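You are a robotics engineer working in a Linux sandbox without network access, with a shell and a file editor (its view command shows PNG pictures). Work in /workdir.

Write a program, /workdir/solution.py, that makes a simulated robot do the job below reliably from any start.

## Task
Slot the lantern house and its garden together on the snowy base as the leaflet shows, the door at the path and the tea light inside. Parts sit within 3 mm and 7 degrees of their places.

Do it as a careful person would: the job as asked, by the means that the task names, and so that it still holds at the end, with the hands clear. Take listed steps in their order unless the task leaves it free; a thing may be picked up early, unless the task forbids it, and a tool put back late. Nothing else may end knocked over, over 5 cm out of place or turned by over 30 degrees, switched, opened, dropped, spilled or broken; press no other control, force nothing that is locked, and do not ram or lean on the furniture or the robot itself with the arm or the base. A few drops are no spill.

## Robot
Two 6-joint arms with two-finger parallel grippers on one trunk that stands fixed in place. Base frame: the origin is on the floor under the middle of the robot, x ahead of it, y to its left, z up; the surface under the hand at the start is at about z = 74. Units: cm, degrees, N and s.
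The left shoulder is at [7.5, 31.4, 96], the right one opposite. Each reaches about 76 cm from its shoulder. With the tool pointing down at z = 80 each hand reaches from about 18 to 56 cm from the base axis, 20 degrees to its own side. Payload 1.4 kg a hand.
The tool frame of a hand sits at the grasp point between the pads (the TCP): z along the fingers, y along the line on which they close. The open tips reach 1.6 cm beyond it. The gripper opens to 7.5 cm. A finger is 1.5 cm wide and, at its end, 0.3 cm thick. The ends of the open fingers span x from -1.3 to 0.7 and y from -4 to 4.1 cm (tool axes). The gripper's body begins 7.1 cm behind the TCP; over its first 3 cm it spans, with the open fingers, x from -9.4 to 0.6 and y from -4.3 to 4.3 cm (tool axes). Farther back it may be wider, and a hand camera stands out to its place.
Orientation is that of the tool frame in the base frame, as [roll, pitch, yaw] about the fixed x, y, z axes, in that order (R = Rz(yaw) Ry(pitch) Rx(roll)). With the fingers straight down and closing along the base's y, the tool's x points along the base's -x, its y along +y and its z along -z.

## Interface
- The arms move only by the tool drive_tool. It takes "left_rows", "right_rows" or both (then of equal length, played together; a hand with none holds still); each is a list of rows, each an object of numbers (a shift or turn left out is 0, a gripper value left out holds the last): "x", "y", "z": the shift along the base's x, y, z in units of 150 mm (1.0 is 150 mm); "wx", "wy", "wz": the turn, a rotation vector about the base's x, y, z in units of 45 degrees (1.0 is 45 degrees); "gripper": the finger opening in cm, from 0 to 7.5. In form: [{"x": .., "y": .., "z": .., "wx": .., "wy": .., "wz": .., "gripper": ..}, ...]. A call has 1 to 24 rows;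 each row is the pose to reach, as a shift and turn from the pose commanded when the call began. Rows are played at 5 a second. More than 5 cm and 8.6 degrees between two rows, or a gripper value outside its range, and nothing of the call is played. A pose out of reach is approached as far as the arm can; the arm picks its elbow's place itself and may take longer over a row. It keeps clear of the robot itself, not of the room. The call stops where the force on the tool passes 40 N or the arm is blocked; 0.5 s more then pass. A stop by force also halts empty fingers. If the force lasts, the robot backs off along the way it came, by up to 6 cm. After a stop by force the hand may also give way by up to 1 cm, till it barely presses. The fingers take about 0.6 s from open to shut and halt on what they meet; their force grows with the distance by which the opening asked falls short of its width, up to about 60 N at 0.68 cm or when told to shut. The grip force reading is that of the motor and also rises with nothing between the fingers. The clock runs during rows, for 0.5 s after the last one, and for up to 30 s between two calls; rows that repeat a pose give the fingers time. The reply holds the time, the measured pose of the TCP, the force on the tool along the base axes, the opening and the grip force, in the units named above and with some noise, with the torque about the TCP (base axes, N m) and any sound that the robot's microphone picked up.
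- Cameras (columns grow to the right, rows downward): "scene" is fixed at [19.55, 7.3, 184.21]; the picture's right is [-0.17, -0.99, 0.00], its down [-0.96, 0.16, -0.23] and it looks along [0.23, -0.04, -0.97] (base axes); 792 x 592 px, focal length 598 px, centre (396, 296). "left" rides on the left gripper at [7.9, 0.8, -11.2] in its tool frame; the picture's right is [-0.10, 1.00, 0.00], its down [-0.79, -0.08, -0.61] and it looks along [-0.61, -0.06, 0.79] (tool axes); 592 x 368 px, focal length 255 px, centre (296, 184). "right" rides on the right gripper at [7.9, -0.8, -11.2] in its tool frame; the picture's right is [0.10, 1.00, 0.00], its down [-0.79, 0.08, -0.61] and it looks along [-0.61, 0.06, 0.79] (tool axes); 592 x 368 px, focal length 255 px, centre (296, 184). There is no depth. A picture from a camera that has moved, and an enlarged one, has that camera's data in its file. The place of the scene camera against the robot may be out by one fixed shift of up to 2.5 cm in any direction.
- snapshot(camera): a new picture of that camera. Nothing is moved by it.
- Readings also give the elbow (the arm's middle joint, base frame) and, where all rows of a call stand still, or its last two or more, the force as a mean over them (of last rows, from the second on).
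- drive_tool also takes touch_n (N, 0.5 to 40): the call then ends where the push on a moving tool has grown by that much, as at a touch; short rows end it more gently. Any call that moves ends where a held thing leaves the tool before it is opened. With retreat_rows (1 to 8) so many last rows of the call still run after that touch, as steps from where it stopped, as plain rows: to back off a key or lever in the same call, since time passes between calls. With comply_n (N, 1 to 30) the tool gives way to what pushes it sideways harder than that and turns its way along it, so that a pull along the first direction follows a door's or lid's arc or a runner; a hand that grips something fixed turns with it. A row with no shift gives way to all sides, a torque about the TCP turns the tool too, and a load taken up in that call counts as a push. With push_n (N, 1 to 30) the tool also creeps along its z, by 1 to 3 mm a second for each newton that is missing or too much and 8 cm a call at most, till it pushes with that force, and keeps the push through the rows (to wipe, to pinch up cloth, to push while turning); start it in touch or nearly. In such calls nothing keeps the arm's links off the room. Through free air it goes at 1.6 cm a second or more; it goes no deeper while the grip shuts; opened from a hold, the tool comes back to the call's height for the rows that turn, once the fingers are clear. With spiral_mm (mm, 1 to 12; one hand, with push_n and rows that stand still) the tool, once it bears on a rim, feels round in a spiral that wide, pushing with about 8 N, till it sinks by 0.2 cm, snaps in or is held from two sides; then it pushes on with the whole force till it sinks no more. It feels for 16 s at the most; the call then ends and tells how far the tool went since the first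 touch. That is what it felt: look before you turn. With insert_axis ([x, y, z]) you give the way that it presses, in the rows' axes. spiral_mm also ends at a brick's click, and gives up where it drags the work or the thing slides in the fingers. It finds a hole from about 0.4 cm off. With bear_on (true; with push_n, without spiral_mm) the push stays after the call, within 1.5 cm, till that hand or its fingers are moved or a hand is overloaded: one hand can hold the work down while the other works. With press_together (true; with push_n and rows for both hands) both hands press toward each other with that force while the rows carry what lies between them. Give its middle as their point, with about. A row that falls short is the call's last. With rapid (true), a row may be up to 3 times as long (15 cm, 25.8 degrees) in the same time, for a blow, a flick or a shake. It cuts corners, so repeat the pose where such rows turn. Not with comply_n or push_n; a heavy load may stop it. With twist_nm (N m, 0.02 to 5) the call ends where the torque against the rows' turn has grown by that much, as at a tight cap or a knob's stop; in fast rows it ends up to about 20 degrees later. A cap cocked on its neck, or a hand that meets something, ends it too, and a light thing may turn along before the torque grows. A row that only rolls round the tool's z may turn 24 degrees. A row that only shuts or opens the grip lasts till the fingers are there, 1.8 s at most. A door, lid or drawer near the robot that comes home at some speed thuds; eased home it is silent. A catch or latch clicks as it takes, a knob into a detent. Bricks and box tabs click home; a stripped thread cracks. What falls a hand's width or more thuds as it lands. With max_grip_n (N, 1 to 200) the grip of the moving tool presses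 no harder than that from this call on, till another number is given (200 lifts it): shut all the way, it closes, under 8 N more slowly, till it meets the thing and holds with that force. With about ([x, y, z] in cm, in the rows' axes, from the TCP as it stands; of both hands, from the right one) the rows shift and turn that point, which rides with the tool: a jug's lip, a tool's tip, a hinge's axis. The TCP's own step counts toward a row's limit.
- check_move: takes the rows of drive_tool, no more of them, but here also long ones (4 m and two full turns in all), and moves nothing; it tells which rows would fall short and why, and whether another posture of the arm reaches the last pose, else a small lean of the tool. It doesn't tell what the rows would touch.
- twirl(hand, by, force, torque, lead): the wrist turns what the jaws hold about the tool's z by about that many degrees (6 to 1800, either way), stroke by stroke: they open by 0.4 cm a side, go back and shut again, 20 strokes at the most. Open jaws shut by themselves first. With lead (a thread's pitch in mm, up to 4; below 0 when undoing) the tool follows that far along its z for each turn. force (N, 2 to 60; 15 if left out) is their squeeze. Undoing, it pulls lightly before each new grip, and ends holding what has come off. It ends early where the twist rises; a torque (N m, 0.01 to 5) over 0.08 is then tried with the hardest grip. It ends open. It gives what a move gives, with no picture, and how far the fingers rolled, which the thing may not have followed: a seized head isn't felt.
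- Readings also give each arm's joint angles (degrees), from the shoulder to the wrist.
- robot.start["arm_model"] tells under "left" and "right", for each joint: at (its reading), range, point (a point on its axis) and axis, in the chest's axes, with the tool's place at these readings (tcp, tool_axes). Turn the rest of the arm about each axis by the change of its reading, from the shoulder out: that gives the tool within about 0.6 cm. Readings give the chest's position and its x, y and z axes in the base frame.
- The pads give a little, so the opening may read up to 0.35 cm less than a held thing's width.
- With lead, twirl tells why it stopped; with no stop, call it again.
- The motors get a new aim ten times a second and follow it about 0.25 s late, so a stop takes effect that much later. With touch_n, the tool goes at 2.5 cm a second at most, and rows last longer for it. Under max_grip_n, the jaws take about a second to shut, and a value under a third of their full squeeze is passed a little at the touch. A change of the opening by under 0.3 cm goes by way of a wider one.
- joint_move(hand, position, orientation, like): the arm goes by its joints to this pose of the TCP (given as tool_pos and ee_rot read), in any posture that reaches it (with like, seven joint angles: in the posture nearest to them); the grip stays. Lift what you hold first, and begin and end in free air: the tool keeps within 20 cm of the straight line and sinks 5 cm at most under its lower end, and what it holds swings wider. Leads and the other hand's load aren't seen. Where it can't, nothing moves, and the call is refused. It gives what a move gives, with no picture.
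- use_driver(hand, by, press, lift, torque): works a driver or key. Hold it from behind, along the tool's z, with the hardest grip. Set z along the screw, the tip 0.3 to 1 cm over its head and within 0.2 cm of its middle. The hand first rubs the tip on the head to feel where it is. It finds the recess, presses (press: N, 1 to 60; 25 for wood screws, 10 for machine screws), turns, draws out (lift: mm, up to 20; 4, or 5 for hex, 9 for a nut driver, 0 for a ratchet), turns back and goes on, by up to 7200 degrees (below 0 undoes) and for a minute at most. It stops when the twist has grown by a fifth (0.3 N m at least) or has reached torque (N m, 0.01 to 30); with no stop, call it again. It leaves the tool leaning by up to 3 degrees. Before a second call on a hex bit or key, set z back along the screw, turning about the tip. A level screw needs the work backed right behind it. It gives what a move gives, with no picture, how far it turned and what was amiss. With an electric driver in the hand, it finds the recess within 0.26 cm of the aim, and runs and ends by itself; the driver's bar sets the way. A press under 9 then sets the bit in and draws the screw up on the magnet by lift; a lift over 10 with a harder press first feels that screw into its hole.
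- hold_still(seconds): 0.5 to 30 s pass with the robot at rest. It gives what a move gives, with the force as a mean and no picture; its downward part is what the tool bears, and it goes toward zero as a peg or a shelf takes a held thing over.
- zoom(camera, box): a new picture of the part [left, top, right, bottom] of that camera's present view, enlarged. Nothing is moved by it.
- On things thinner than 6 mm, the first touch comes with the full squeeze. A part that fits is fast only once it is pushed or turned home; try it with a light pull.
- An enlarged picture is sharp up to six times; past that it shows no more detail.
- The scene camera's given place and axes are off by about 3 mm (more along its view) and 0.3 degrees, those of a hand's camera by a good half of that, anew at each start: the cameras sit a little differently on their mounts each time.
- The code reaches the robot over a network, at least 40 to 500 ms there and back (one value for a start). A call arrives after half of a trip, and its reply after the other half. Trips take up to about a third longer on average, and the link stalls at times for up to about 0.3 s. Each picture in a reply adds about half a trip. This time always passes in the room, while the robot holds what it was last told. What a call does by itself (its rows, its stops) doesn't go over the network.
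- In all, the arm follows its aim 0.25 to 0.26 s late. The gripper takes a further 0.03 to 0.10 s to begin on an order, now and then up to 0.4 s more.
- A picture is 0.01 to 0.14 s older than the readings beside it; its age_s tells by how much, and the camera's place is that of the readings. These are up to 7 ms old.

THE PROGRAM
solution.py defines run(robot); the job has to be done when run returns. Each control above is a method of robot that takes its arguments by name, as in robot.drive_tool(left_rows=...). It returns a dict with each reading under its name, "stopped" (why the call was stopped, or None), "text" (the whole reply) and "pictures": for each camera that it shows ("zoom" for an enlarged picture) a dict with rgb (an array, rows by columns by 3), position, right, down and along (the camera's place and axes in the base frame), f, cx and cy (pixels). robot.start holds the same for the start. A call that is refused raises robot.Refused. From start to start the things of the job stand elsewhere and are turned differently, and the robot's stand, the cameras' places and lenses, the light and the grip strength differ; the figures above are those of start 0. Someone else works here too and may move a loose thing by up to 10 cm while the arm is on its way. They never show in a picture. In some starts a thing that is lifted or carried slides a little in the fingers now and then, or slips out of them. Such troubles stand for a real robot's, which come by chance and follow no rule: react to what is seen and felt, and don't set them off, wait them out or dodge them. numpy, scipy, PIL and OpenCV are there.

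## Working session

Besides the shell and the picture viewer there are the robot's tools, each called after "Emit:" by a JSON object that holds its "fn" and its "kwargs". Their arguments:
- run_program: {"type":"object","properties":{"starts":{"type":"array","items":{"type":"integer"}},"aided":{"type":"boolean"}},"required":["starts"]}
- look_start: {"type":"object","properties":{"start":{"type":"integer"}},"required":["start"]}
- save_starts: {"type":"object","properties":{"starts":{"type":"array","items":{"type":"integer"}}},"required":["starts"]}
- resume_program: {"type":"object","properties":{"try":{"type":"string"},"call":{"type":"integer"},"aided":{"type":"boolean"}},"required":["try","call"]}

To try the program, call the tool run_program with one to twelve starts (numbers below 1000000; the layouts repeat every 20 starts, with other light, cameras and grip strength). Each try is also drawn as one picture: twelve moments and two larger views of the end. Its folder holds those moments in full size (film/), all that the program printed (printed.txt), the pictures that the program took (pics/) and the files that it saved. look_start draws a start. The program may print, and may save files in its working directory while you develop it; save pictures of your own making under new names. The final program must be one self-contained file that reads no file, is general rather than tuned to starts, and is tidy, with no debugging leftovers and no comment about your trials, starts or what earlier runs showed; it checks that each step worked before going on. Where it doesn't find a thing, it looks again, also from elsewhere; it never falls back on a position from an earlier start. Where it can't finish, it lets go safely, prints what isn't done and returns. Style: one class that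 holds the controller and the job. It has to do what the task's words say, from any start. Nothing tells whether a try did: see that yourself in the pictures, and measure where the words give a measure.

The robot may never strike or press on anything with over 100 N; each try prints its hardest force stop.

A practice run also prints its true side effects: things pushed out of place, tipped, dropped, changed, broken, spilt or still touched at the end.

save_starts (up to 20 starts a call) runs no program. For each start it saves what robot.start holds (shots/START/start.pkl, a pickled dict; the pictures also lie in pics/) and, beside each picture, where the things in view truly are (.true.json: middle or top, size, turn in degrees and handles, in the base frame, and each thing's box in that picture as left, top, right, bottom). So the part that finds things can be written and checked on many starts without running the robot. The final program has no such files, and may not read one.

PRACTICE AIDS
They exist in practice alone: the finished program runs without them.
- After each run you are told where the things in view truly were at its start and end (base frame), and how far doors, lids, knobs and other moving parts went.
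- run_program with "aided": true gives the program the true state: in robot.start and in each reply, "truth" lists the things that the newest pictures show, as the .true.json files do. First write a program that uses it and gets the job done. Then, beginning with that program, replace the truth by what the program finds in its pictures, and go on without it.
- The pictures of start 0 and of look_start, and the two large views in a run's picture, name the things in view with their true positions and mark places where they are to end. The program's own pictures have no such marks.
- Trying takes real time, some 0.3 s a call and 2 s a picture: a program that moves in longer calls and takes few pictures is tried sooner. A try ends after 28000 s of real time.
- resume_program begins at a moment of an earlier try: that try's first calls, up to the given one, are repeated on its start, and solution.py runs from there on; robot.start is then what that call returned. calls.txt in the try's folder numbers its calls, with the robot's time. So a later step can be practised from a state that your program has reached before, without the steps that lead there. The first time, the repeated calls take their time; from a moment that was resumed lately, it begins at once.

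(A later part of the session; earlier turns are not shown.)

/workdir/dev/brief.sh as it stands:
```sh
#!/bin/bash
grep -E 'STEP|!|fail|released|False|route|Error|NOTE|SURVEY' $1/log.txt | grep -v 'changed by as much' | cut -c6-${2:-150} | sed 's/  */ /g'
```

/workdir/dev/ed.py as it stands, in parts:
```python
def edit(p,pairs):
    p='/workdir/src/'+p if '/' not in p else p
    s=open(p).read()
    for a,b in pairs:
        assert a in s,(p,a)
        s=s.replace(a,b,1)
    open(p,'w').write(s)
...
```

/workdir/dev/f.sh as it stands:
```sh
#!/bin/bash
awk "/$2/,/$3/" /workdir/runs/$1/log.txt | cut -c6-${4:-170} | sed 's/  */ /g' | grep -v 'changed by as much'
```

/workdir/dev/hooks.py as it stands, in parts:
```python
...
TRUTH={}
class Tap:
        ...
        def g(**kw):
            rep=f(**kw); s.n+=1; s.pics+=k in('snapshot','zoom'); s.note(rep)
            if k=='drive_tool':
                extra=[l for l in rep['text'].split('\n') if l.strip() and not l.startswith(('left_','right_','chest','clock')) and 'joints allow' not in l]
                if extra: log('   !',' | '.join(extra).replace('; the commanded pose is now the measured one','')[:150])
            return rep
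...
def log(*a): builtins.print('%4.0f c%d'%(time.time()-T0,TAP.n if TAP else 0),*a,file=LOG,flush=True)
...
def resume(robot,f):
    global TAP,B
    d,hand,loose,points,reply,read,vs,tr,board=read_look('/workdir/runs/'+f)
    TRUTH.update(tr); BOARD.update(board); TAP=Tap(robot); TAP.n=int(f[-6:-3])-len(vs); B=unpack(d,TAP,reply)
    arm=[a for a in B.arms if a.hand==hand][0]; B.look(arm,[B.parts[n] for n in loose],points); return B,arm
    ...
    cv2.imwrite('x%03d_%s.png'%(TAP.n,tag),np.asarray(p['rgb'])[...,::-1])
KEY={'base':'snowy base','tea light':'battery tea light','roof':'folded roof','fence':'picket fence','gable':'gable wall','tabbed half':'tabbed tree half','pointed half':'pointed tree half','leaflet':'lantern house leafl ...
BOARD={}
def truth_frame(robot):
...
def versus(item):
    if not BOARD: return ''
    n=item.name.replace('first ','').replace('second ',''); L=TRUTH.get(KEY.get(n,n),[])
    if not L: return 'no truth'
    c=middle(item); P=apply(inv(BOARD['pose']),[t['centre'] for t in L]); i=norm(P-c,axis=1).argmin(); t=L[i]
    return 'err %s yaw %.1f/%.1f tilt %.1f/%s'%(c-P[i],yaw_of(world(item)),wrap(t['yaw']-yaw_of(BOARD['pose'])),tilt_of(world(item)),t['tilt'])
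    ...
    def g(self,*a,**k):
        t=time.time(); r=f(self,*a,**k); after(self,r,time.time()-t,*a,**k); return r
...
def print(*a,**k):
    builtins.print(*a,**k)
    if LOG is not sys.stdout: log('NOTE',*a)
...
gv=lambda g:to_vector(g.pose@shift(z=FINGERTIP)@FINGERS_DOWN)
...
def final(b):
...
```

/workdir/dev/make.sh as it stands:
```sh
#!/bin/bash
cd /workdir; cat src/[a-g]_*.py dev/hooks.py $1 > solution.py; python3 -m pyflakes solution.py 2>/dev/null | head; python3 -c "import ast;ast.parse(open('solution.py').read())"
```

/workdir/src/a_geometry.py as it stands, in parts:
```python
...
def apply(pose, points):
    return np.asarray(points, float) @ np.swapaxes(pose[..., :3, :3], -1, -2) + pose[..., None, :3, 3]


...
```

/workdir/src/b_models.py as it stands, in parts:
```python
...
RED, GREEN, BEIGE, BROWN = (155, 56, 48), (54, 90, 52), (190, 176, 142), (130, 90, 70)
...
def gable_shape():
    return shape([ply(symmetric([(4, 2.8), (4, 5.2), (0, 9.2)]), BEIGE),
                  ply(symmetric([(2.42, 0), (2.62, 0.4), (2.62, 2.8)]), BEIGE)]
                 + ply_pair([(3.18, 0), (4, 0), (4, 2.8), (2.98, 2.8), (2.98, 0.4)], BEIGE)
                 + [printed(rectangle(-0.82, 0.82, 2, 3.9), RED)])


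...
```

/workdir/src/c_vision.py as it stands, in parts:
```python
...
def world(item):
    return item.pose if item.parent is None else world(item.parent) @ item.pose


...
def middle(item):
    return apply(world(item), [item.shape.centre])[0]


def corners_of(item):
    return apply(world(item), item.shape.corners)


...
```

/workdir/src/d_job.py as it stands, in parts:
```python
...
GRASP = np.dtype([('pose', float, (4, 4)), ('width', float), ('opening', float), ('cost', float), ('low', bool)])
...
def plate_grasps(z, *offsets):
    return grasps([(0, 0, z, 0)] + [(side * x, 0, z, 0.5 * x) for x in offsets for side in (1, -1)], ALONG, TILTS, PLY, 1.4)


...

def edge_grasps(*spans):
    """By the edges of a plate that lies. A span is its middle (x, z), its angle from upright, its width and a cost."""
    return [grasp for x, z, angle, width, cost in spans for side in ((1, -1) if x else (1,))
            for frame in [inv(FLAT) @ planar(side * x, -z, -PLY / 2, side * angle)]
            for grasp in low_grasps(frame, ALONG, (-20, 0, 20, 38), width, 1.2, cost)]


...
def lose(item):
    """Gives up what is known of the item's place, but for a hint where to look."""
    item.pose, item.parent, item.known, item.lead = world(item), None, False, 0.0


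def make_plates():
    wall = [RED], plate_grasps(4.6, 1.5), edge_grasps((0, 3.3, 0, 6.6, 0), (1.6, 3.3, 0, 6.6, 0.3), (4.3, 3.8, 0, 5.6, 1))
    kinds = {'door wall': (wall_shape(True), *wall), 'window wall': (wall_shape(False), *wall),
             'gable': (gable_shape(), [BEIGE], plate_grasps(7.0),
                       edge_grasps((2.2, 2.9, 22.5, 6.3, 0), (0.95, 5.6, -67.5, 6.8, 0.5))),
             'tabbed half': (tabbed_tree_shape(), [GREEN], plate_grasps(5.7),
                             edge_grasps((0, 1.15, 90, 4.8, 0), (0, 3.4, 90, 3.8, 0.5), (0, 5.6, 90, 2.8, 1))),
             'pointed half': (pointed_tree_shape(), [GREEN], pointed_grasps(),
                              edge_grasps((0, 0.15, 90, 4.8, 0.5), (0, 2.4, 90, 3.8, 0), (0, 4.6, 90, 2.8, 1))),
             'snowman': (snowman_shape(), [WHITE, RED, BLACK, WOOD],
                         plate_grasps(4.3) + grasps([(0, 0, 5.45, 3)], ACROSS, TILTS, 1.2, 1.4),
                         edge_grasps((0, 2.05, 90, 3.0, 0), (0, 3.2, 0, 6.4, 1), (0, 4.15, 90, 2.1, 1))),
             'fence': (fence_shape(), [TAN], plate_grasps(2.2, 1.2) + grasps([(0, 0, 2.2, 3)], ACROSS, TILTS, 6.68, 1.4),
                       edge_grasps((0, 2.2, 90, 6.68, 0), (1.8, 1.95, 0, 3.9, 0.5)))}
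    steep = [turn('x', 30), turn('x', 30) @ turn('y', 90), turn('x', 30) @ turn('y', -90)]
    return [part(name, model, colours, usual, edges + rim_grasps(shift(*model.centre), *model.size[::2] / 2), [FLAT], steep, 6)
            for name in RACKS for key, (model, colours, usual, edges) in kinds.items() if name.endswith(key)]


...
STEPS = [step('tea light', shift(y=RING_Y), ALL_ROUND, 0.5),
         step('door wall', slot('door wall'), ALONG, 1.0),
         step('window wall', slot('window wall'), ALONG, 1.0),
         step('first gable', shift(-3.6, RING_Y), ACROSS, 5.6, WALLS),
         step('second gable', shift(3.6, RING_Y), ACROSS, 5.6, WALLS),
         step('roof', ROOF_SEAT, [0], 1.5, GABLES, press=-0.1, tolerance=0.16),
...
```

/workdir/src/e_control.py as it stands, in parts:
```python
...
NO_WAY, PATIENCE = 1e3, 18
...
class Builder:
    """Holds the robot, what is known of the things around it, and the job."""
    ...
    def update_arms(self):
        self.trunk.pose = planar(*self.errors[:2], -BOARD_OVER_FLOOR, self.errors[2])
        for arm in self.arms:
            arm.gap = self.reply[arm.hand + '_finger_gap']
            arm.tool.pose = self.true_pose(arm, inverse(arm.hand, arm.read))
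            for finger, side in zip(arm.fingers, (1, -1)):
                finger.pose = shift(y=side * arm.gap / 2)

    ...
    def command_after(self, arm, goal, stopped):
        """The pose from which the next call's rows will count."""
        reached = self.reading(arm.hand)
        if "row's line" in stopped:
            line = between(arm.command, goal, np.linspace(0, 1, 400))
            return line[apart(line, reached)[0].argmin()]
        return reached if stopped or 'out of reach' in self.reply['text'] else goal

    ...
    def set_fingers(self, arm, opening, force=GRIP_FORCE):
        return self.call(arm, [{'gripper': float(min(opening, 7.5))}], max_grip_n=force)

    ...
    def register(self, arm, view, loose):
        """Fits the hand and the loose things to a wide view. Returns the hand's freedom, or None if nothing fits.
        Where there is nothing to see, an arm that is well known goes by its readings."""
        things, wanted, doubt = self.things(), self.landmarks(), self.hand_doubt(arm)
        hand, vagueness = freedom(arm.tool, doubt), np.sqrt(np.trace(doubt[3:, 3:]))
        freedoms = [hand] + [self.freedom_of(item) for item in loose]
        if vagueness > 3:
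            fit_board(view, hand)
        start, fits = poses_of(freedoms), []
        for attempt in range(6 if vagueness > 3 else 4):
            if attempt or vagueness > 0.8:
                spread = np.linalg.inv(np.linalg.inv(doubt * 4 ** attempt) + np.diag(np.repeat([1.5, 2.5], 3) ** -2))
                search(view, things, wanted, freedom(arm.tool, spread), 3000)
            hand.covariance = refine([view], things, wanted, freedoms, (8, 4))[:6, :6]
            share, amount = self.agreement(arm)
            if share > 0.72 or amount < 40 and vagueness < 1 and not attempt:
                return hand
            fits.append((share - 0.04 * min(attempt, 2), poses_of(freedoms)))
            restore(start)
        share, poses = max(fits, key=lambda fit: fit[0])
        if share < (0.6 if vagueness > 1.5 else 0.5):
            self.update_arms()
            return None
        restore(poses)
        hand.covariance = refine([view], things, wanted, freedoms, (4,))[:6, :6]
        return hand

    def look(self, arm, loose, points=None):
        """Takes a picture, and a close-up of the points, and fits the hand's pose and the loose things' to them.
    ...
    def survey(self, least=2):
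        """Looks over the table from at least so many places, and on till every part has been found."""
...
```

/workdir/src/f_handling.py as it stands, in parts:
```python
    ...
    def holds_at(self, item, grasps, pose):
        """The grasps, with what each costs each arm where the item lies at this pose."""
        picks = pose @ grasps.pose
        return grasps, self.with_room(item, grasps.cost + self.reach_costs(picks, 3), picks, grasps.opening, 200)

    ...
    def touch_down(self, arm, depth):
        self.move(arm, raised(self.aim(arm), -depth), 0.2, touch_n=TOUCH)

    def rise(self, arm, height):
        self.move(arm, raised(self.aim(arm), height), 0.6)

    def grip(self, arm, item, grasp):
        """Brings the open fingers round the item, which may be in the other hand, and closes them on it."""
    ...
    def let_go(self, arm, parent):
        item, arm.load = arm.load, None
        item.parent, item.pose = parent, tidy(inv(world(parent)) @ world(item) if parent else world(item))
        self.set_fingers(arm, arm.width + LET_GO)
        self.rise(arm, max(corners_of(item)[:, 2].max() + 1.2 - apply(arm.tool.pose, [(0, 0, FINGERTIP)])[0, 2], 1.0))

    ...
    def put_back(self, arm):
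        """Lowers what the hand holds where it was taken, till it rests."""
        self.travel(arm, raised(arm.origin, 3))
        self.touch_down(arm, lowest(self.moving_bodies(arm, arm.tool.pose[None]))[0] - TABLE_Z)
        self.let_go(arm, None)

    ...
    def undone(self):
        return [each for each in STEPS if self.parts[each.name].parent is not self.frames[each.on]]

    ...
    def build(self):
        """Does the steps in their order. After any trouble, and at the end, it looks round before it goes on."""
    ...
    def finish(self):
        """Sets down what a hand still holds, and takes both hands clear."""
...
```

```bash
cd /workdir && grep -n "def finger_shape" -A14 src/b_models.py; grep -n "def hand_shape" -A14 src/b_models.py; grep -n "def gable_shape" -B22 -A14 src/b_models.py
```

```text
209:def finger_shape(side):
210-    """In the tool's axes, with the pad's tip at y = 0."""
211-    levels = [(1.6, -0.58, 0, 0.24), (1.45, -0.73, 0.02, 0.31), (-1.05, -3.17, 0.13, 0.76), (-4.0, -5.38, 0.23, 2.0),
212-              (-6.3, -9.0, 0.3, 2.4)]
213-    rings = [[(x, side * y, z) for x in (0.6, back) for y in (inner, outer)] for z, back, inner, outer in levels]
214-    return shape([solid(a + b, BLACK) for a, b in zip(rings, rings[1:])])
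215-
216-
217-def hand_shape():
218-    """The gripper's body, the wrist, and the camera on its bracket, in the tool's axes."""
219-    return shape([prism(rectangle(-9.5, 0.7, -4.4, 4.4), 2, -10.1, -6.6, BLACK),
220-                  prism(ellipse(-4.4, 0, 3.2, 3.2, 8), 2, -16, -10.1, BLACK),
221-                  prism(ellipse(-4.4, 0, 4.6, 4.6, 8), 2, -24, -16, BLACK),
222-                  prism(rectangle(-1.5, 9, -1.5, 1.5), 2, -15.5, -12.8, BLACK),
223-                  prism(rectangle(6.2, 11.2, -2.5, 2.5), 2, -14, -10, BLACK)], 1.5)
217:def hand_shape():
218-    """The gripper's body, the wrist, and the camera on its bracket, in the tool's axes."""
219-    return shape([prism(rectangle(-9.5, 0.7, -4.4, 4.4), 2, -10.1, -6.6, BLACK),
220-                  prism(ellipse(-4.4, 0, 3.2, 3.2, 8), 2, -16, -10.1, BLACK),
221-                  prism(ellipse(-4.4, 0, 4.6, 4.6, 8), 2, -24, -16, BLACK),
222-                  prism(rectangle(-1.5, 9, -1.5, 1.5), 2, -15.5, -12.8, BLACK),
223-                  prism(rectangle(6.2, 11.2, -2.5, 2.5), 2, -14, -10, BLACK)], 1.5)
224-
225-
226-def trunk_shape():
227-    """The robot's cross-beam and shoulders."""
228-    return shape([prism(rectangle(-5, 16.5, -46, 46), 2, 70, 87, BLACK)]
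229-                 + [prism(ellipse(SHOULDER_X, s * SHOULDER_Y, 8, 8, 8), 2, 88, 104, BLACK) for s in (1, -1)], 4.0)
230-
231-
79-
80-    corners = np.vstack([s.points for s in solids])
81-    low, high = corners.min(0), corners.max(0)
82-    return Record(edges=edges, skin=skin, corners=corners[ConvexHull(corners).vertices],
83-                  low=low, high=high, centre=(low + high) / 2, size=high - low,
84-                  points=padded([s.points for s in solids]), planes=padded([s.planes for s in solids]),
85-                  colours=padded([s.colours for s in solids]), body=np.vstack([s.planes for s in bodies]),
86-                  starts=np.cumsum([len(s.planes) for s in bodies[:-1]], dtype=int))
87-
88-
89-def wall_shape(door):
90-    if door:
91-        marks = [np.vstack([ellipse(0, 4, 0.87, 0.87), rectangle(-0.87, 0.87, 1.13, 4)])]
92-        marks += [rectangle(x - 0.845, x + 0.845, 3.43, 5.37) for x in (-2.1, 2.1)]
93-    else:
94-        marks = [rectangle(x - 0.845, x + 0.845, 3, 4.94) for x in (-1.9, 0, 1.9)]
95-    return shape([tab(2.4, RED), ply(rectangle(-4.8, 4.8, 1, 3.75), RED),
96-                  ply(symmetric([(3.42, 3.75), (3.42, 6.2), (3.22, 6.6)]), RED)]
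97-                 + ply_pair([(3.78, 3.75), (4.8, 3.75), (4.8, 6.6), (3.98, 6.6), (3.78, 6.2)], RED)
98-                 + [printed(mark, WHITE) for mark in marks])
99-
100-
101:def gable_shape():
102-    return shape([ply(symmetric([(4, 2.8), (4, 5.2), (0, 9.2)]), BEIGE),
103-                  ply(symmetric([(2.42, 0), (2.62, 0.4), (2.62, 2.8)]), BEIGE)]
104-                 + ply_pair([(3.18, 0), (4, 0), (4, 2.8), (2.98, 2.8), (2.98, 0.4)], BEIGE)
105-                 + [printed(rectangle(-0.82, 0.82, 2, 3.9), RED)])
106-
107-
108-def tabbed_tree_shape():
109-    return shape([tab(1.2, GREEN), ply(symmetric([(2.4, 1), (2.4, 1.3), (1.4, 3.4)]), GREEN),
110-                  ply(symmetric([(1.9, 3.4), (1.5, 4.35)]), GREEN)]
111-                 + ply_pair([(0.18, 4.35), (1.5, 4.35), (0.97, 5.6), (0.18, 5.6)], GREEN)
112-                 + ply_pair([(0.18, 5.6), (1.4, 5.6), (0.67, 7.8), (0.38, 7.8), (0.18, 7.4)], GREEN))
113-
114-
115-def pointed_tree_shape():
```

```bash
cd /workdir && ls runs/023_start63 | head -5; ls runs/023_start63/*.pk | sed 's/.*\///' | tr '\n' ' '; bash dev/brief.sh runs/023_start63 170 | sed -n '10,60p'
```

```text
calls.txt
film
film.png
l014.pk
l022.pk
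l014.pk l022.pk l030.pk l036.pk l042.pk l048.pk l052.pk l055.pk l058.pk l065.pk l070.pk l072.pk l075.pk l078.pk l084.pk l086.pk l093.pk l097.pk l100.pk l107.pk l112.pk l114.pk l117.pk l124.pk l126.pk l132.pk l136.pk l139.pk l146.pk l152.pk l154.pk l157.pk l160.pk l163.pk l166.pk l174.pk l176.pk l183.pk l187.pk l190.pk l198.pk l200.pk l202.pk l204.pk l210.pk l215.pk l219.pk l222.pk l226.pk l232.pk l234.pk l237.pk l240.pk l243.pk l250.pk l254.pk l257.pk l261.pk l267.pk l269.pk l272.pk l279.pk l283.pk l286.pk l290.pk l296.pk l298.pk l300.pk l302.pk l304.pk l308.pk l313.pk l317.pk l320.pk l322.pk l324.pk l328.pk l335.pk l339.pk l342.pk l345.pk l349.pk l357.pk l360.pk l362.pk l364.pk l366.pk l368.pk l370.pk l376.pk l378.pk l380.pk l387.pk l393.pk l396.pk l400.pk l408.pk l411.pk l418.pk l422.pk l425.pk l428.pk l432.pk c176 released window wall [ 0.03 0. 0.02 0.19 -0.04 0.51] 0.81/376 SITS
c176 STEP first gable base left 0.7 [ 0. 0. 7. 0. -10. 0.] w 0.3
c193 ! stopped in row 7 (left hand): the held thing left the tool
c193 NOTE the first gable slipped out of the fingers; looking round
c193 SURVEY 2
c205 released first gable [ 22.45 -3.4 -1.17 76.52 -69.95 -63.42] 0.88/311 not seated
c210 STEP first gable HANDOVER left 8.9 [ 2.55 0.38 2.75 -77.94 -12.17 45.45] w 6.3 [ 4.57 -1.86 18.64 45.05 30.54 -19.15] [ 0. 0. 7. 0. -30. 0.]
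c224 ! left hand out of reach, approached as far as the arm can: row 3 (row 3: the arm would meet the robot's body; short by 0.4 cm and 0.0 degrees)
c229 NOTE the fingers missed the first gable; looking round
c229 SURVEY 2
c237 route first gable 1000.0 1s
c237 NOTE no hand can bring the first gable to its place; looking round
c237 SURVEY 2
c243 STEP first gable HANDOVER left 15.8 [ -1.1 0.22 5.95 -89.26 67.44 39.28] w 6.8 [-2.32 3.23 18.54 47.56 15.02 5.47] [ 0. 0. 7. 0. -20. 0.]
c262 ! stopped in row 1 (left hand): the held thing left the tool
c264 NOTE the fingers missed the first gable; looking round
c264 SURVEY 2
c272 STEP first gable HANDOVER left 8.4 [ 2.55 0.38 2.75 -77.94 -12.17 45.45] w 6.3 [-0.17 1.12 13.69 38.81 32.55 -5.78] [ 0. 0. 7. 0. -30. 0.]
c293 NOTE the fingers missed the first gable; looking round
c293 SURVEY 2
c305 released first gable [16.09 8.26 -2.4 79.47 37.62 49.83] 0.93/53 not seated
c308 STEP first gable HANDOVER right 8.8 [ 0.8 0.22 5.25 -39.65 71.12 90.12] w 6.8 [ -2.19 -12.35 12.28 31.48 -37.59 -134.55] [ 0. 0. 7. 0. -10
c317 NOTE the first gable is not where it was; looking round
c317 SURVEY 2
c325 released first gable [-20.09 -8.54 -2.11 89.65 4.42 4.57] 0.85/312 not seated
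c328 route first gable 9.6 6s
c328 STEP first gable HANDOVER right 9.6 [ 2.55 0.22 2.75 -83.89 1.96 32.62] w 6.3 [ -3.34 -9.36 14.79 66.61 -23.26 -131.67] [ 0. 0. 7. 0. -40
c350 ! stopped in row 1 (right hand): the held thing left the tool
c352 NOTE the fingers missed the first gable; looking round
c352 SURVEY 2
c382 released fence [ 5.2 10.65 4.08 -8.97 77.89 -7.65] 0.80/67 not seated
c382 STEP first gable HANDOVER left 9.6 [ -2.55 0.22 2.75 -2.4 102.48 109.92] w 6.3 [ -0.8 -4.35 16.51 24.79 -63.88 -44.83] [ 0. 0. 7. 61.56 -
c401 ! stopped in row 1 (left hand): the held thing left the tool
c403 NOTE the fingers missed the first gable; looking round
c403 SURVEY 2
c405 ! stops so far: 1, the hardest at 40 N | stopped in row 1 (left hand): the force on the tool passed its limit at 40 N (the readings are from after the s
c405 NOTE the left arm was stopped on its way; looking round
c405 SURVEY 2
c406 ! stops so far: 1, the hardest at 40 N
c407 ! stops so far: 1, the hardest at 40 N
c409 ! stops so far: 1, the hardest at 40 N
c410 ! stops so far: 1, the hardest at 40 N
c411 route first gable 9.5 7s
c411 STEP first gable HANDOVER left 9.5 [ -2.55 0.38 2.75 14.11 90.38 103.67] w 6.3 [ -2.49 -8.65 15.87 11.88 -46.04 -32.37] [ 0. 0. 7. 46.59 -
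c412 ! stops so far: 1, the hardest at 40 N
c413 ! stops so far: 1, the hardest at 40 N
c414 ! stops so far: 1, the hardest at 40 N
c415 ! stops so far: 1, the hardest at 40 N
c416 ! stops so far: 1, the hardest at 40 N
c419 ! stops so far: 1, the hardest at 40 N
c420 ! stops so far: 1, the hardest at 40 N
```

```bash
cd /workdir && cat dev/raw.py; python3 dev/raw.py 2 runs/023_start63/l215.pk runs/023_start63/l226.pk | tail -3
```

```text
import sys; sys.path.insert(0,'/workdir')
from dev.off import *
ims=[]
for f in sys.argv[2:]:
    b,arm,loose,points,views=loadl(f); ims.append(cv2.resize(views[-1].rgb.astype(np.uint8),(740,460),interpolation=cv2.INTER_CUBIC))
c=int(sys.argv[1]); ims+=[ims[0]*0]*(-len(ims)%c)
cv2.imwrite('/tmp/m.png',np.vstack([np.hstack(ims[i:i+c]) for i in range(0,len(ims),c)])[...,::-1])
```

View /tmp/m.png

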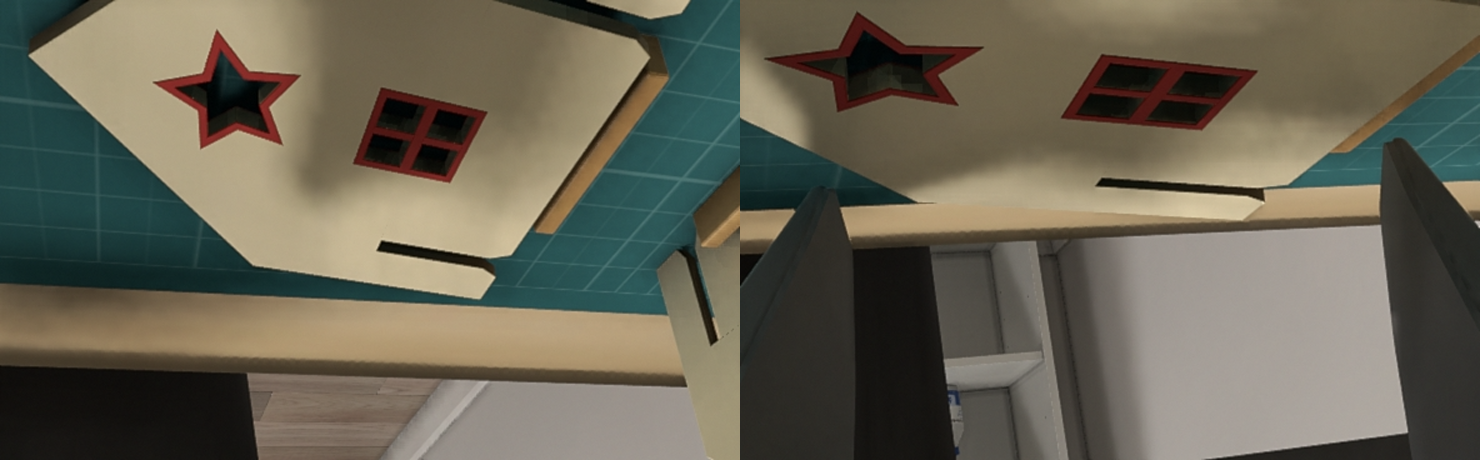

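```bash
cd /workdir && sed -n '322,330p' runs/023_start63/calls.txt | cut -c1-150; bash dev/f.sh 023_start63 "c328 STEP" "c352 NOTE" 170 | head -40; cat dev/run_x.py | head -40
```

```text
322 706.2 s zoom
323 709.5 s snapshot
324 710.3 s zoom
325 711.9 s zoom
326 720.9 s drive_tool
327 725.7 s drive_tool
328 726.0 s snapshot
329 734.2 s drive_tool
330 737.7 s drive_tool
c328 STEP first gable HANDOVER right 9.6 [ 2.55 0.22 2.75 -83.89 1.96 32.62] w 6.3 [ -3.34 -9.36 14.79 66.61 -23.26 -131.67] [ 0. 0. 7. 0. -40
c335 look right True [ 0.12 0.1 0.01 -0.1 0.3 0.1 ] board 0.95/943
c335 first gable 0.89/322 [ 0.06 0.05 0.02 0.5 0.24 -0.1 ] err [-0. 0.05 0.02] yaw 91.0/-88.9 tilt 90.2/90
c339 look right True [-0.05 0.09 0.02 0.05 0.22 -0.05] board 0.92/816
c339 first gable 0.88/382 [-0. -0. -0.01 -0.32 -0.25 0.05] err [-0.01 0.03 0.05] yaw 90.7/-88.9 tilt 89.9/90
c339 hover [ 0.25 0.1 -0.15 0.05 0.56 1.03]
c342 look right True [ 0.06 -0.02 -0.04 0.01 0.06 0.06] board 0.91/818
c342 first gable 0.87/382 [ 0. -0. -0. -0. 0. 0.01] err [-0.01 0.03 0.05] yaw 90.7/-88.9 tilt 89.9/90
c342 hover [ 0.07 -0.11 -0.06 -0.14 0.26 0.25]
c345 look right True [ 0.06 0.03 -0.05 0.13 -0.01 0.16] board 0.92/808
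c345 first gable 0.89/381 [-0. 0. 0. -0. -0. 0.] err [-0.01 0.03 0.05] yaw 90.7/-88.9 tilt 89.9/90
c346 feel left 0.13 F [2.1, 0.8, -0.3]
c349 look right True [ 0.03 0.02 0.07 0.02 0.04 -0.04] board 0.93/875
c349 first gable 0.88/328 [-0.01 0.02 0.02 0.29 0.19 -0.09] err [0.01 0.04 0.04] yaw 90.9/-88.9 tilt 90.2/90
c350 ! stopped in row 1 (right hand): the held thing left the tool
c350 closed gap 3.99
c352 NOTE the fingers missed the first gable; looking round
def run(robot):
    global TAP
    TAP=Tap(robot); b=Builder(TAP); arm=b.arms[0]
    r=robot.snapshot(camera='left'); log(list(r), r['text']); log({k:v for k,v in r['pictures']['left'].items() if k!='rgb'})
    for pl in [(30,30,100,0,0),(30,30,100,-80,0),(30,30,100,80,0),(40,20,95,0,30),(40,20,95,-60,30)]:
        b.swing(arm,b.own_side(arm,pl))
        for k in range(2):
            rd=b.reading('left'); r=robot.snapshot(camera='left'); c=camera_pose(r['pictures']['left'])@inv(arm.mount)
            log(pl,'tool',to_vector(inv(rd)@c),'base',(c-rd)[:3,3],r.get('left_tool_pos'),b.reply['left_tool_pos'])
            b.reply=robot.hold_still(seconds=0.5)
```

```bash
cd /workdir && cat > dev/run_x.py <<'E'
def tr(item): log('   TRUTH',versus(item),[ (t['centre'],t['yaw'],t['tilt']) for t in TRUTH['gable wall']])
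def attempt(b,item,rows,force,tag):
    global GRIP_FORCE
    G=np.rec.array(rows,GRASP); g,c=b.holds_at(item,G,world(item)); hand,i=np.unravel_index(c.argmin(),c.shape); arm=b.arms[hand]
    log('TRY',tag,force,arm.hand,c.min(),gv(g[i]))
    if c.min()>=NO_WAY: return
    GRIP_FORCE=force
    try:
        b.grip(arm,item,g[i]); log('GRIPPED',arm.gap,b.reply[arm.hand+'_grip_force'])
        b.rise(arm,3); b.look(arm,[item],corners_of(item)); log('LIFTED',arm.gap); tr(item)
        b.reply=b.robot.hold_still(seconds=15); b.update_arms(); b.look(arm,[item],corners_of(item)); log('HELD',arm.gap); tr(item)
        b.touch_down(arm,3.3); GRIP_FORCE=35; b.let_go(arm,None); b.rise(arm,5); b.look(arm,[item],corners_of(item))
    except InterruptedError as e:
        log('FAIL',e); GRIP_FORCE=35; b.set_fingers(arm,7.5); b.rise(arm,5); lose(item); b.survey(1)
    tr(item)
def run(robot):
    b,arm=resume(robot,'023_start63/l328.pk'); item=b.parts['first gable']
    try:
        attempt(b,item,edge_grasps((2.2,2.9,22.5,6.3,0)),3,'wedge')
        for k in range(3):
            rows=[(p,6.62,7.2,c,l) for p,w,o,c,l in edge_grasps((-0.93,1.5,90,6.62,0))]
            attempt(b,item,rows,15,'slot')
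        attempt(b,item,edge_grasps((2.2,2.9,22.5,6.3,0)),7,'wedge')
    except Exception: log(traceback.format_exc())
E
bash dev/make.sh dev/run_x.py; python3 - <<'E'
import sys; sys.path.insert(0,'/workdir')
from dev.off import *
for p,w,o,c,l in edge_grasps((-0.93,1.5,90,6.62,0))[:4]: print(apply(p,[(0.6,3.6,1.6),(-0.6,3.6,1.6),(0,-3.6,1.6)]).round(2).tolist())
E
```

```text
[[-4.53, 0.42, 2.44], [-4.53, 0.01, 1.32], [2.67, 0.22, 1.88]]
[[-4.53, 0.01, 2.1], [-4.53, 0.01, 0.9], [2.67, 0.01, 1.5]]
[[-4.53, 0.01, 1.68], [-4.53, 0.42, 0.56], [2.67, 0.22, 1.12]]
[[-4.53, 0.01, 1.59], [-4.53, 0.75, 0.65], [2.67, 0.38, 1.12]]
```

Emit:
{"fn": "resume_program", "kwargs": {"try": "023_start63", "call": 327, "aided": true}}

```text
start 63: the program ran to its end; ended at 936 s after 122 calls; force stops 0; side effects: none; picture: runs/024_start63/film.png
truly, at the start (base frame, cm): snowy base middle [34.0, 11.0, 76.2], turned -3.0 degrees; battery tea light middle [50.1, 25.7, 76.2], turned 94.0 degrees; door wall middle [21.6, 29.0, 78.2], turned -88.0 degrees; window wall middle [27.1, 29.2, 78.2], turned -88.0 degrees; gable wall middle [25.9, -8.9, 79.5], turned 2.0 degrees; gable wall middle [26.0, -14.1, 79.5], turned 2.0 degrees; folded roof middle [33.2, -27.3, 77.9], turned 160.0 degrees; chimney middle [42.8, -14.1, 76.9], turned -20.0 degrees; tabbed tree half middle [32.5, 33.9, 78.8], turned -88.0 degrees; pointed tree half middle [24.2, -19.6, 79.0], turned 2.0 degrees; tabbed tree half middle [32.7, 25.4, 78.8], turned -88.0 degrees; pointed tree half middle [32.7, -19.4, 79.0], turned 2.0 degrees; picket fence middle [38.5, 33.6, 76.8], turned -88.0 degrees; snowman middle [38.7, 25.1, 78.1], turned -88.0 degrees; teal project board middle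 [34.3, 7.9, 74.9], turned -88.0 degrees; lantern house leaflet middle [65.6, 1.6, 87.3], turned -88.0 degrees
truly, at the end (base frame, cm): snowy base middle [34.1, 11.2, 76.2], turned -3.0 degrees; battery tea light middle [34.2, 13.6, 78.8], turned 137.0 degrees; door wall middle [34.0, 10.9, 79.4], turned -3.0 degrees; window wall middle [34.4, 16.5, 79.4], turned -3.0 degrees; gable wall middle [24.1, -2.5, 75.0], turned 31.0 degrees; gable wall middle [26.0, -14.1, 79.5], turned 2.0 degrees; folded roof middle [33.2, -27.3, 77.9], turned 160.0 degrees; chimney middle [42.8, -14.1, 76.9], turned -20.0 degrees; tabbed tree half middle [32.4, 33.9, 78.8], turned -88.0 degrees; pointed tree half middle [24.2, -19.6, 79.0], turned 2.0 degrees; tabbed tree half middle [32.7, 25.4, 78.8], turned -88.0 degrees; pointed tree half middle [32.7, -19.4, 79.0], turned 2.0 degrees; picket fence middle [38.5, 33.5, 76.8], turned -88.0 degrees; snowman middle [38.7, 25.1, 78.1], turned -88.0 degrees; teal project board middle [34.3, 7.9, 74.9], turned -88.0 degrees; lantern house leaflet middle [65.6, 1.6, 87.3], turned -88.0 degrees
```

```bash
cd /workdir; grep -v "look \|first gable 0\.\|hover\|recognise\|base 0\.\|roof 0\.\|chimney 0\." runs/024_start63/log.txt | cut -c1-200 | head -70
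```

```text
 557 c328 TRY wedge 3 right 1.8806640508703634 [  2.2    0.01   2.9  -88.74  17.65  17.65]
 574 c335 FAIL the first gable is not where it was
 578 c337 SURVEY 1
 595 c344   released first gable [ 21.63  -3.22  -1.82  70.35 -68.67 -68.71] 1.00/94 not seated
 595 c344    TRUTH err [ 0.08 -0.17  0.25] yaw 176.3/-3.9 tilt 90.4/90 [([26.4, -2.9, 75.0], -2.0, 90), ([26.0, -14.1, 79.5], 2.0, 0)]
 595 c344 TRY slot 15 right 1.040489081458566 [ -0.93   0.01   1.5  -69.28 -69.28 -69.28]
 620 c357   feel left 0.05 F [-0.1, -0.1, -0.2]
 622 c358    ! stopped in row 3 (right hand): the force on the tool changed by as much as was asked; the commanded pose now lies on the row's line, as far along as t
 631 c361   closed gap 6.55
 631 c361 GRIPPED 6.55 12.5
 638 c364 LIFTED 6.55
 638 c364    TRUTH err [ 0.06 -0.04 -0.03] yaw 176.9/-2.9 tilt 90.0/90 [([26.6, -2.8, 77.8], -1.0, 90), ([26.0, -14.1, 79.5], 2.0, 0)]
 660 c367 HELD 6.55
 660 c367    TRUTH err [ 0.07  0.03 -0.08] yaw 176.9/-2.9 tilt 90.0/90 [([26.6, -2.8, 77.9], -1.0, 90), ([26.0, -14.1, 79.5], 2.0, 0)]
 667 c368    ! stopped in row 17 (right hand): the force on the tool changed by as much as was asked; the commanded pose now lies on the row's line, as far along as 
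 679 c373    TRUTH err [ 0.06 -0.    0.05] yaw 175.4/-4.9 tilt 89.8/90 [([26.3, -2.8, 75.0], -3.0, 90), ([26.0, -14.1, 79.5], 2.0, 0)]
 679 c373 TRY slot 15 right 1.6715066358951514 [ -0.93   0.01   1.5  -69.28 -69.28 -69.28]
 694 c382   feel left 0.05 F [0.8, -0.1, 0.8]
 697 c383    ! stopped in row 3 (right hand): the force on the tool changed by as much as was asked; the commanded pose now lies on the row's line, as far along as t
 706 c386   closed gap 6.55
 706 c386 GRIPPED 6.55 11.9
 713 c389 LIFTED 6.55
 713 c389    TRUTH err [-0.   -0.   -0.01] yaw 175.8/-3.9 tilt 89.8/90 [([26.6, -2.8, 77.8], -2.0, 90), ([26.0, -14.1, 79.5], 2.0, 0)]
 734 c392 HELD 6.55
 734 c392    TRUTH err [ 0.03  0.03 -0.04] yaw 175.8/-3.9 tilt 89.8/90 [([26.6, -2.8, 77.9], -2.0, 90), ([26.0, -14.1, 79.5], 2.0, 0)]
 740 c393    ! stopped in row 17 (right hand): the force on the tool changed by as much as was asked; the commanded pose now lies on the row's line, as far along as 
 749 c398    TRUTH err [0.02 0.05 0.06] yaw 174.5/-5.9 tilt 89.8/90 [([26.4, -2.9, 75.0], -4.0, 90), ([26.0, -14.1, 79.5], 2.0, 0)]
 749 c398 TRY slot 15 right 1.6399221719926544 [ -0.93   0.01   1.5  -69.28 -69.28 -69.28]
 768 c410   feel left 0.11 F [0.7, -0.5, 1.5]
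 771 c411    ! stopped in row 3 (right hand): the force on the tool changed by as much as was asked; the commanded pose now lies on the row's line, as far along as t
 790 c414   closed gap 0.03
 795 c416 FAIL the fingers missed the first gable
 798 c418 SURVEY 1
 809 c423   released first gable [-21.68   1.51  -2.01  69.92  68.42  68.78] 0.90/351 not seated
 809 c423    TRUTH err [0.03 0.02 0.1 ] yaw 174.3/-5.9 tilt 90.0/90 [([28.3, -3.2, 75.0], -4.0, 90), ([26.0, -14.1, 79.5], 2.0, 0)]
 809 c423 TRY wedge 7 right 1.533997330545718 [ -2.2    0.01   2.9  -22.86 114.93 114.93]
 830 c436   feel left 0.04 F [0.3, 0.3, 0.9]
 833 c437    ! stopped in row 3 (right hand): the force on the tool changed by as much as was asked; the commanded pose now lies on the row's line, as far along as t
 851 c440   closed gap 0.09
 856 c442 FAIL the fingers missed the first gable
 859 c444 SURVEY 1
 869 c449   released first gable [ 20.47  -3.09  -2.04  82.05 -44.42 -44.05] 0.87/216 not seated
 869 c449    TRUTH err [ 0.08 -0.01  0.04] yaw -151.4/29.1 tilt 90.2/90 [([24.1, -2.5, 75.0], 31.0, 90), ([26.0, -14.1, 79.5], 2.0, 0)]
```

```bash
cd /workdir && bash dev/f.sh 023_start63 "c382 STEP" "c406" 230 | tail -22; sed -n '396,406p' runs/023_start63/calls.txt; bash dev/brief.sh runs/023_start64 170 | grep -n -i "handover" -A8 | head -40
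```

```text
c382 STEP first gable HANDOVER left 9.6 [ -2.55 0.22 2.75 -2.4 102.48 109.92] w 6.3 [ -0.8 -4.35 16.51 24.79 -63.88 -44.83] [ 0. 0. 7. 61.56 -0. 169.14]
c387 look left True [ 0.33 -0.49 0.18 0.53 0.42 -0.07] board 0.95/847
c387 first gable 0.97/315 [ 0.07 0.03 0.01 0.89 -0.48 0.77] err [ 0.05 -0.06 0.03] yaw 83.9/-95.9 tilt 90.4/90
c393 look left True [ 0.15 -0.26 0.02 0.17 0.09 -0.11] board 0.95/795
c393 first gable 0.95/385 [ 0. -0.01 -0.01 -0.25 0.2 -0.16] err [ 0.04 -0.04 0.04] yaw 84.1/-95.9 tilt 90.1/90
c393 hover [ 0.22 -0.35 0.01 0.78 -0.06 -0.28]
c396 look left True [ 0.11 -0.11 -0.01 0. 0.07 -0.12] board 0.96/774
c396 first gable 0.95/381 [-0. -0. 0. -0.02 0.02 -0.02] err [ 0.04 -0.04 0.04] yaw 84.1/-95.9 tilt 90.1/90
c397 feel left 0.07 F [1.3, -1.6, 1.1]
c400 look left True [ 0.04 -0.05 0.01 -0.12 0.18 -0.07] board 0.95/860
c400 first gable 0.91/328 [ 0.02 0.02 0.03 0.2 -0.16 0.23] err [ 0.07 -0.04 0.05] yaw 84.0/-95.9 tilt 90.3/90
c401 ! stopped in row 1 (left hand): the held thing left the tool
c401 closed gap 4.09
c403 NOTE the fingers missed the first gable; looking round
c403 SURVEY 2
c405 ! stops so far: 1, the hardest at 40 N | stopped in row 1 (left hand): the force on the tool passed its limit at 40 N (the readings are from after the s
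c405 NOTE the left arm was stopped on its way; looking round
c405 SURVEY 2
c406 ! stops so far: 1, the hardest at 40 N
396 935.1 s zoom
397 937.2 s drive_tool
398 938.8 s drive_tool
399 939.2 s snapshot
400 940.2 s zoom
401 942.9 s drive_tool
402 944.4 s drive_tool
403 945.5 s drive_tool
404 948.0 s drive_tool
405 949.1 s drive_tool
406 950.8 s drive_tool
10:c67 STEP tea light HANDOVER left 22.6 [ 0.08 -0.28 1.03 -30.65 -39.95 -70.5 ] w 3.6 [-10.97 0.22 19.06 8.55 -31.44 -15.96] [ -0.1 0.37 1.13 64.83 -49.
11-c109 look right False [-0.03 0.02 -0.01 -0.06 -0.05 -0.03] board 0.00/0
12-c109 NOTE the right camera did not find its bearings; looking round
13-c109 SURVEY 2
14-c117 route tea light 1000.0 22s
15-c117 NOTE no hand can bring the tea light to its place; looking round
16-c117 SURVEY 2
17-c123 route tea light 1000.0 19s
18-c123 NOTE no hand can bring the tea light to its place; looking round
```

```bash
cd /workdir && cat > /tmp/e3.py <<'E'
import sys; sys.path.insert(0,'/workdir')
from dev.ed import *
edit('d_job.py',[("def edge_grasps(*spans):","def edge_grasps(*spans, slack=1.2):"),
("(-20, 0, 20, 38), width, 1.2, cost)]","(-20, 0, 20, 38), width, slack, cost)]"),
("""             'gable': (gable_shape(), [BEIGE], plate_grasps(7.0),
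                       edge_grasps((2.2, 2.9, 22.5, 6.3, 0), (0.95, 5.6, -67.5, 6.8, 0.5))),
""","""             'gable': (gable_shape(), [BEIGE], plate_grasps(7.0), edge_grasps((0.855, 1.5, 90, 6.62, 0), slack=0.42)),
"""),
("def make_plates():\n",'def make_plates():\n    """A gable that lies is too wide for the jaws, so one fingertip goes into a slot of it."""\n')])
edit('e_control.py',[("amount < 40 and vagueness < 1 and","amount < 40 and vagueness < 1.5 and")])
E
python3 /tmp/e3.py
cat > dev/run_drop.py <<'E'
# ---- scratch: lets chosen parts go while they are carried, to practise the recovery
DR=np.random.default_rng(); PLAN={}; ROWS={}
_call=Builder.call
def call(self,arm,rows,**o):
    it=arm.load
    if it is not None and it.name in PLAN and 'gripper' not in rows[0]:
        k=PLAN[it.name]-ROWS.get(it.name,0); ROWS[it.name]=ROWS.get(it.name,0)+len(rows)
        if k<len(rows):
            del PLAN[it.name]; k=max(k,0); rows=[dict(r) for r in rows[:k+1]]; rows[k]['gripper']=min(arm.width+1,7.5)
            goal=arm.command.copy(); r=rows[k]; goal[:3,3]+=np.array([r['x'],r['y'],r['z']])*15; goal[:3,:3]=Rotation.from_rotvec(np.array([r['wx'],r['wy'],r['wz']])*45,degrees=True).as_matrix()@goal[:3,:3]
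            st=_call(self,arm,rows); arm.command=self.command_after(arm,goal,st or ''); _call(self,arm,[{'gripper':0.0}])
            log('DROP',it.name,'at',middle(it)); arm.load=None; lose(it); raise InterruptedError(f'the {it.name} slipped out of the fingers')
    return _call(self,arm,rows,**o)
Builder.call=call
PATIENCE=9
def run(robot):
    global TAP
    truth_frame(robot); TAP=Tap(robot); b=Builder(TAP)
    names=[s.name for s in STEPS]
    for n in DR.choice(names,4,replace=False): PLAN[str(n)]=int(DR.integers(10,48))
    log('NOTE plan',PLAN); first=True
    try:
        while True:
            try: b.build(); break
            except InterruptedError as e:
                u=b.undone(); gone={u[0].name}
                for s in STEPS:
                    if s.on in gone or gone&set(s.supports): gone.add(s.name)
                log('NOTE GIVEUP',e,gone); print('GIVEUP',u[0].name)
                for a in b.arms:
                    if a.load: b.put_back(a)
                for s in [s for s in STEPS if s.name in gone]:
                    STEPS.remove(s)
                    if not b.parts[s.name].known: del b.parts[s.name]
                b.get_ready=lambda:None
                if not b.undone(): break
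        b.finish()
    except Exception: log(traceback.format_exc()); print('EXC')
    print('undone',[e.name for e in b.undone()]); final(b)
E
bash dev/make.sh dev/run_drop.py; python3 - <<'E'
import sys; sys.path.insert(0,'/workdir')
from dev.off import *
for p,w,o,c,l in edge_grasps((0.855,1.5,90,6.62,0),slack=0.42)[1::4]: print(apply(p,[(0.6,o/2,1.6),(-0.6,o/2,1.6),(0,-o/2,1.6)]).round(2).tolist())
E
```

```text
[[-2.66, 0.01, 2.1], [-2.66, 0.01, 0.9], [4.38, 0.01, 1.5]]
[[4.38, 0.01, 0.9], [4.38, 0.01, 2.1], [-2.66, 0.01, 1.5]]
[[2.66, 0.01, 0.9], [2.66, 0.01, 2.1], [-4.38, 0.01, 1.5]]
[[-4.38, 0.01, 2.1], [-4.38, 0.01, 0.9], [2.66, 0.01, 1.5]]
```

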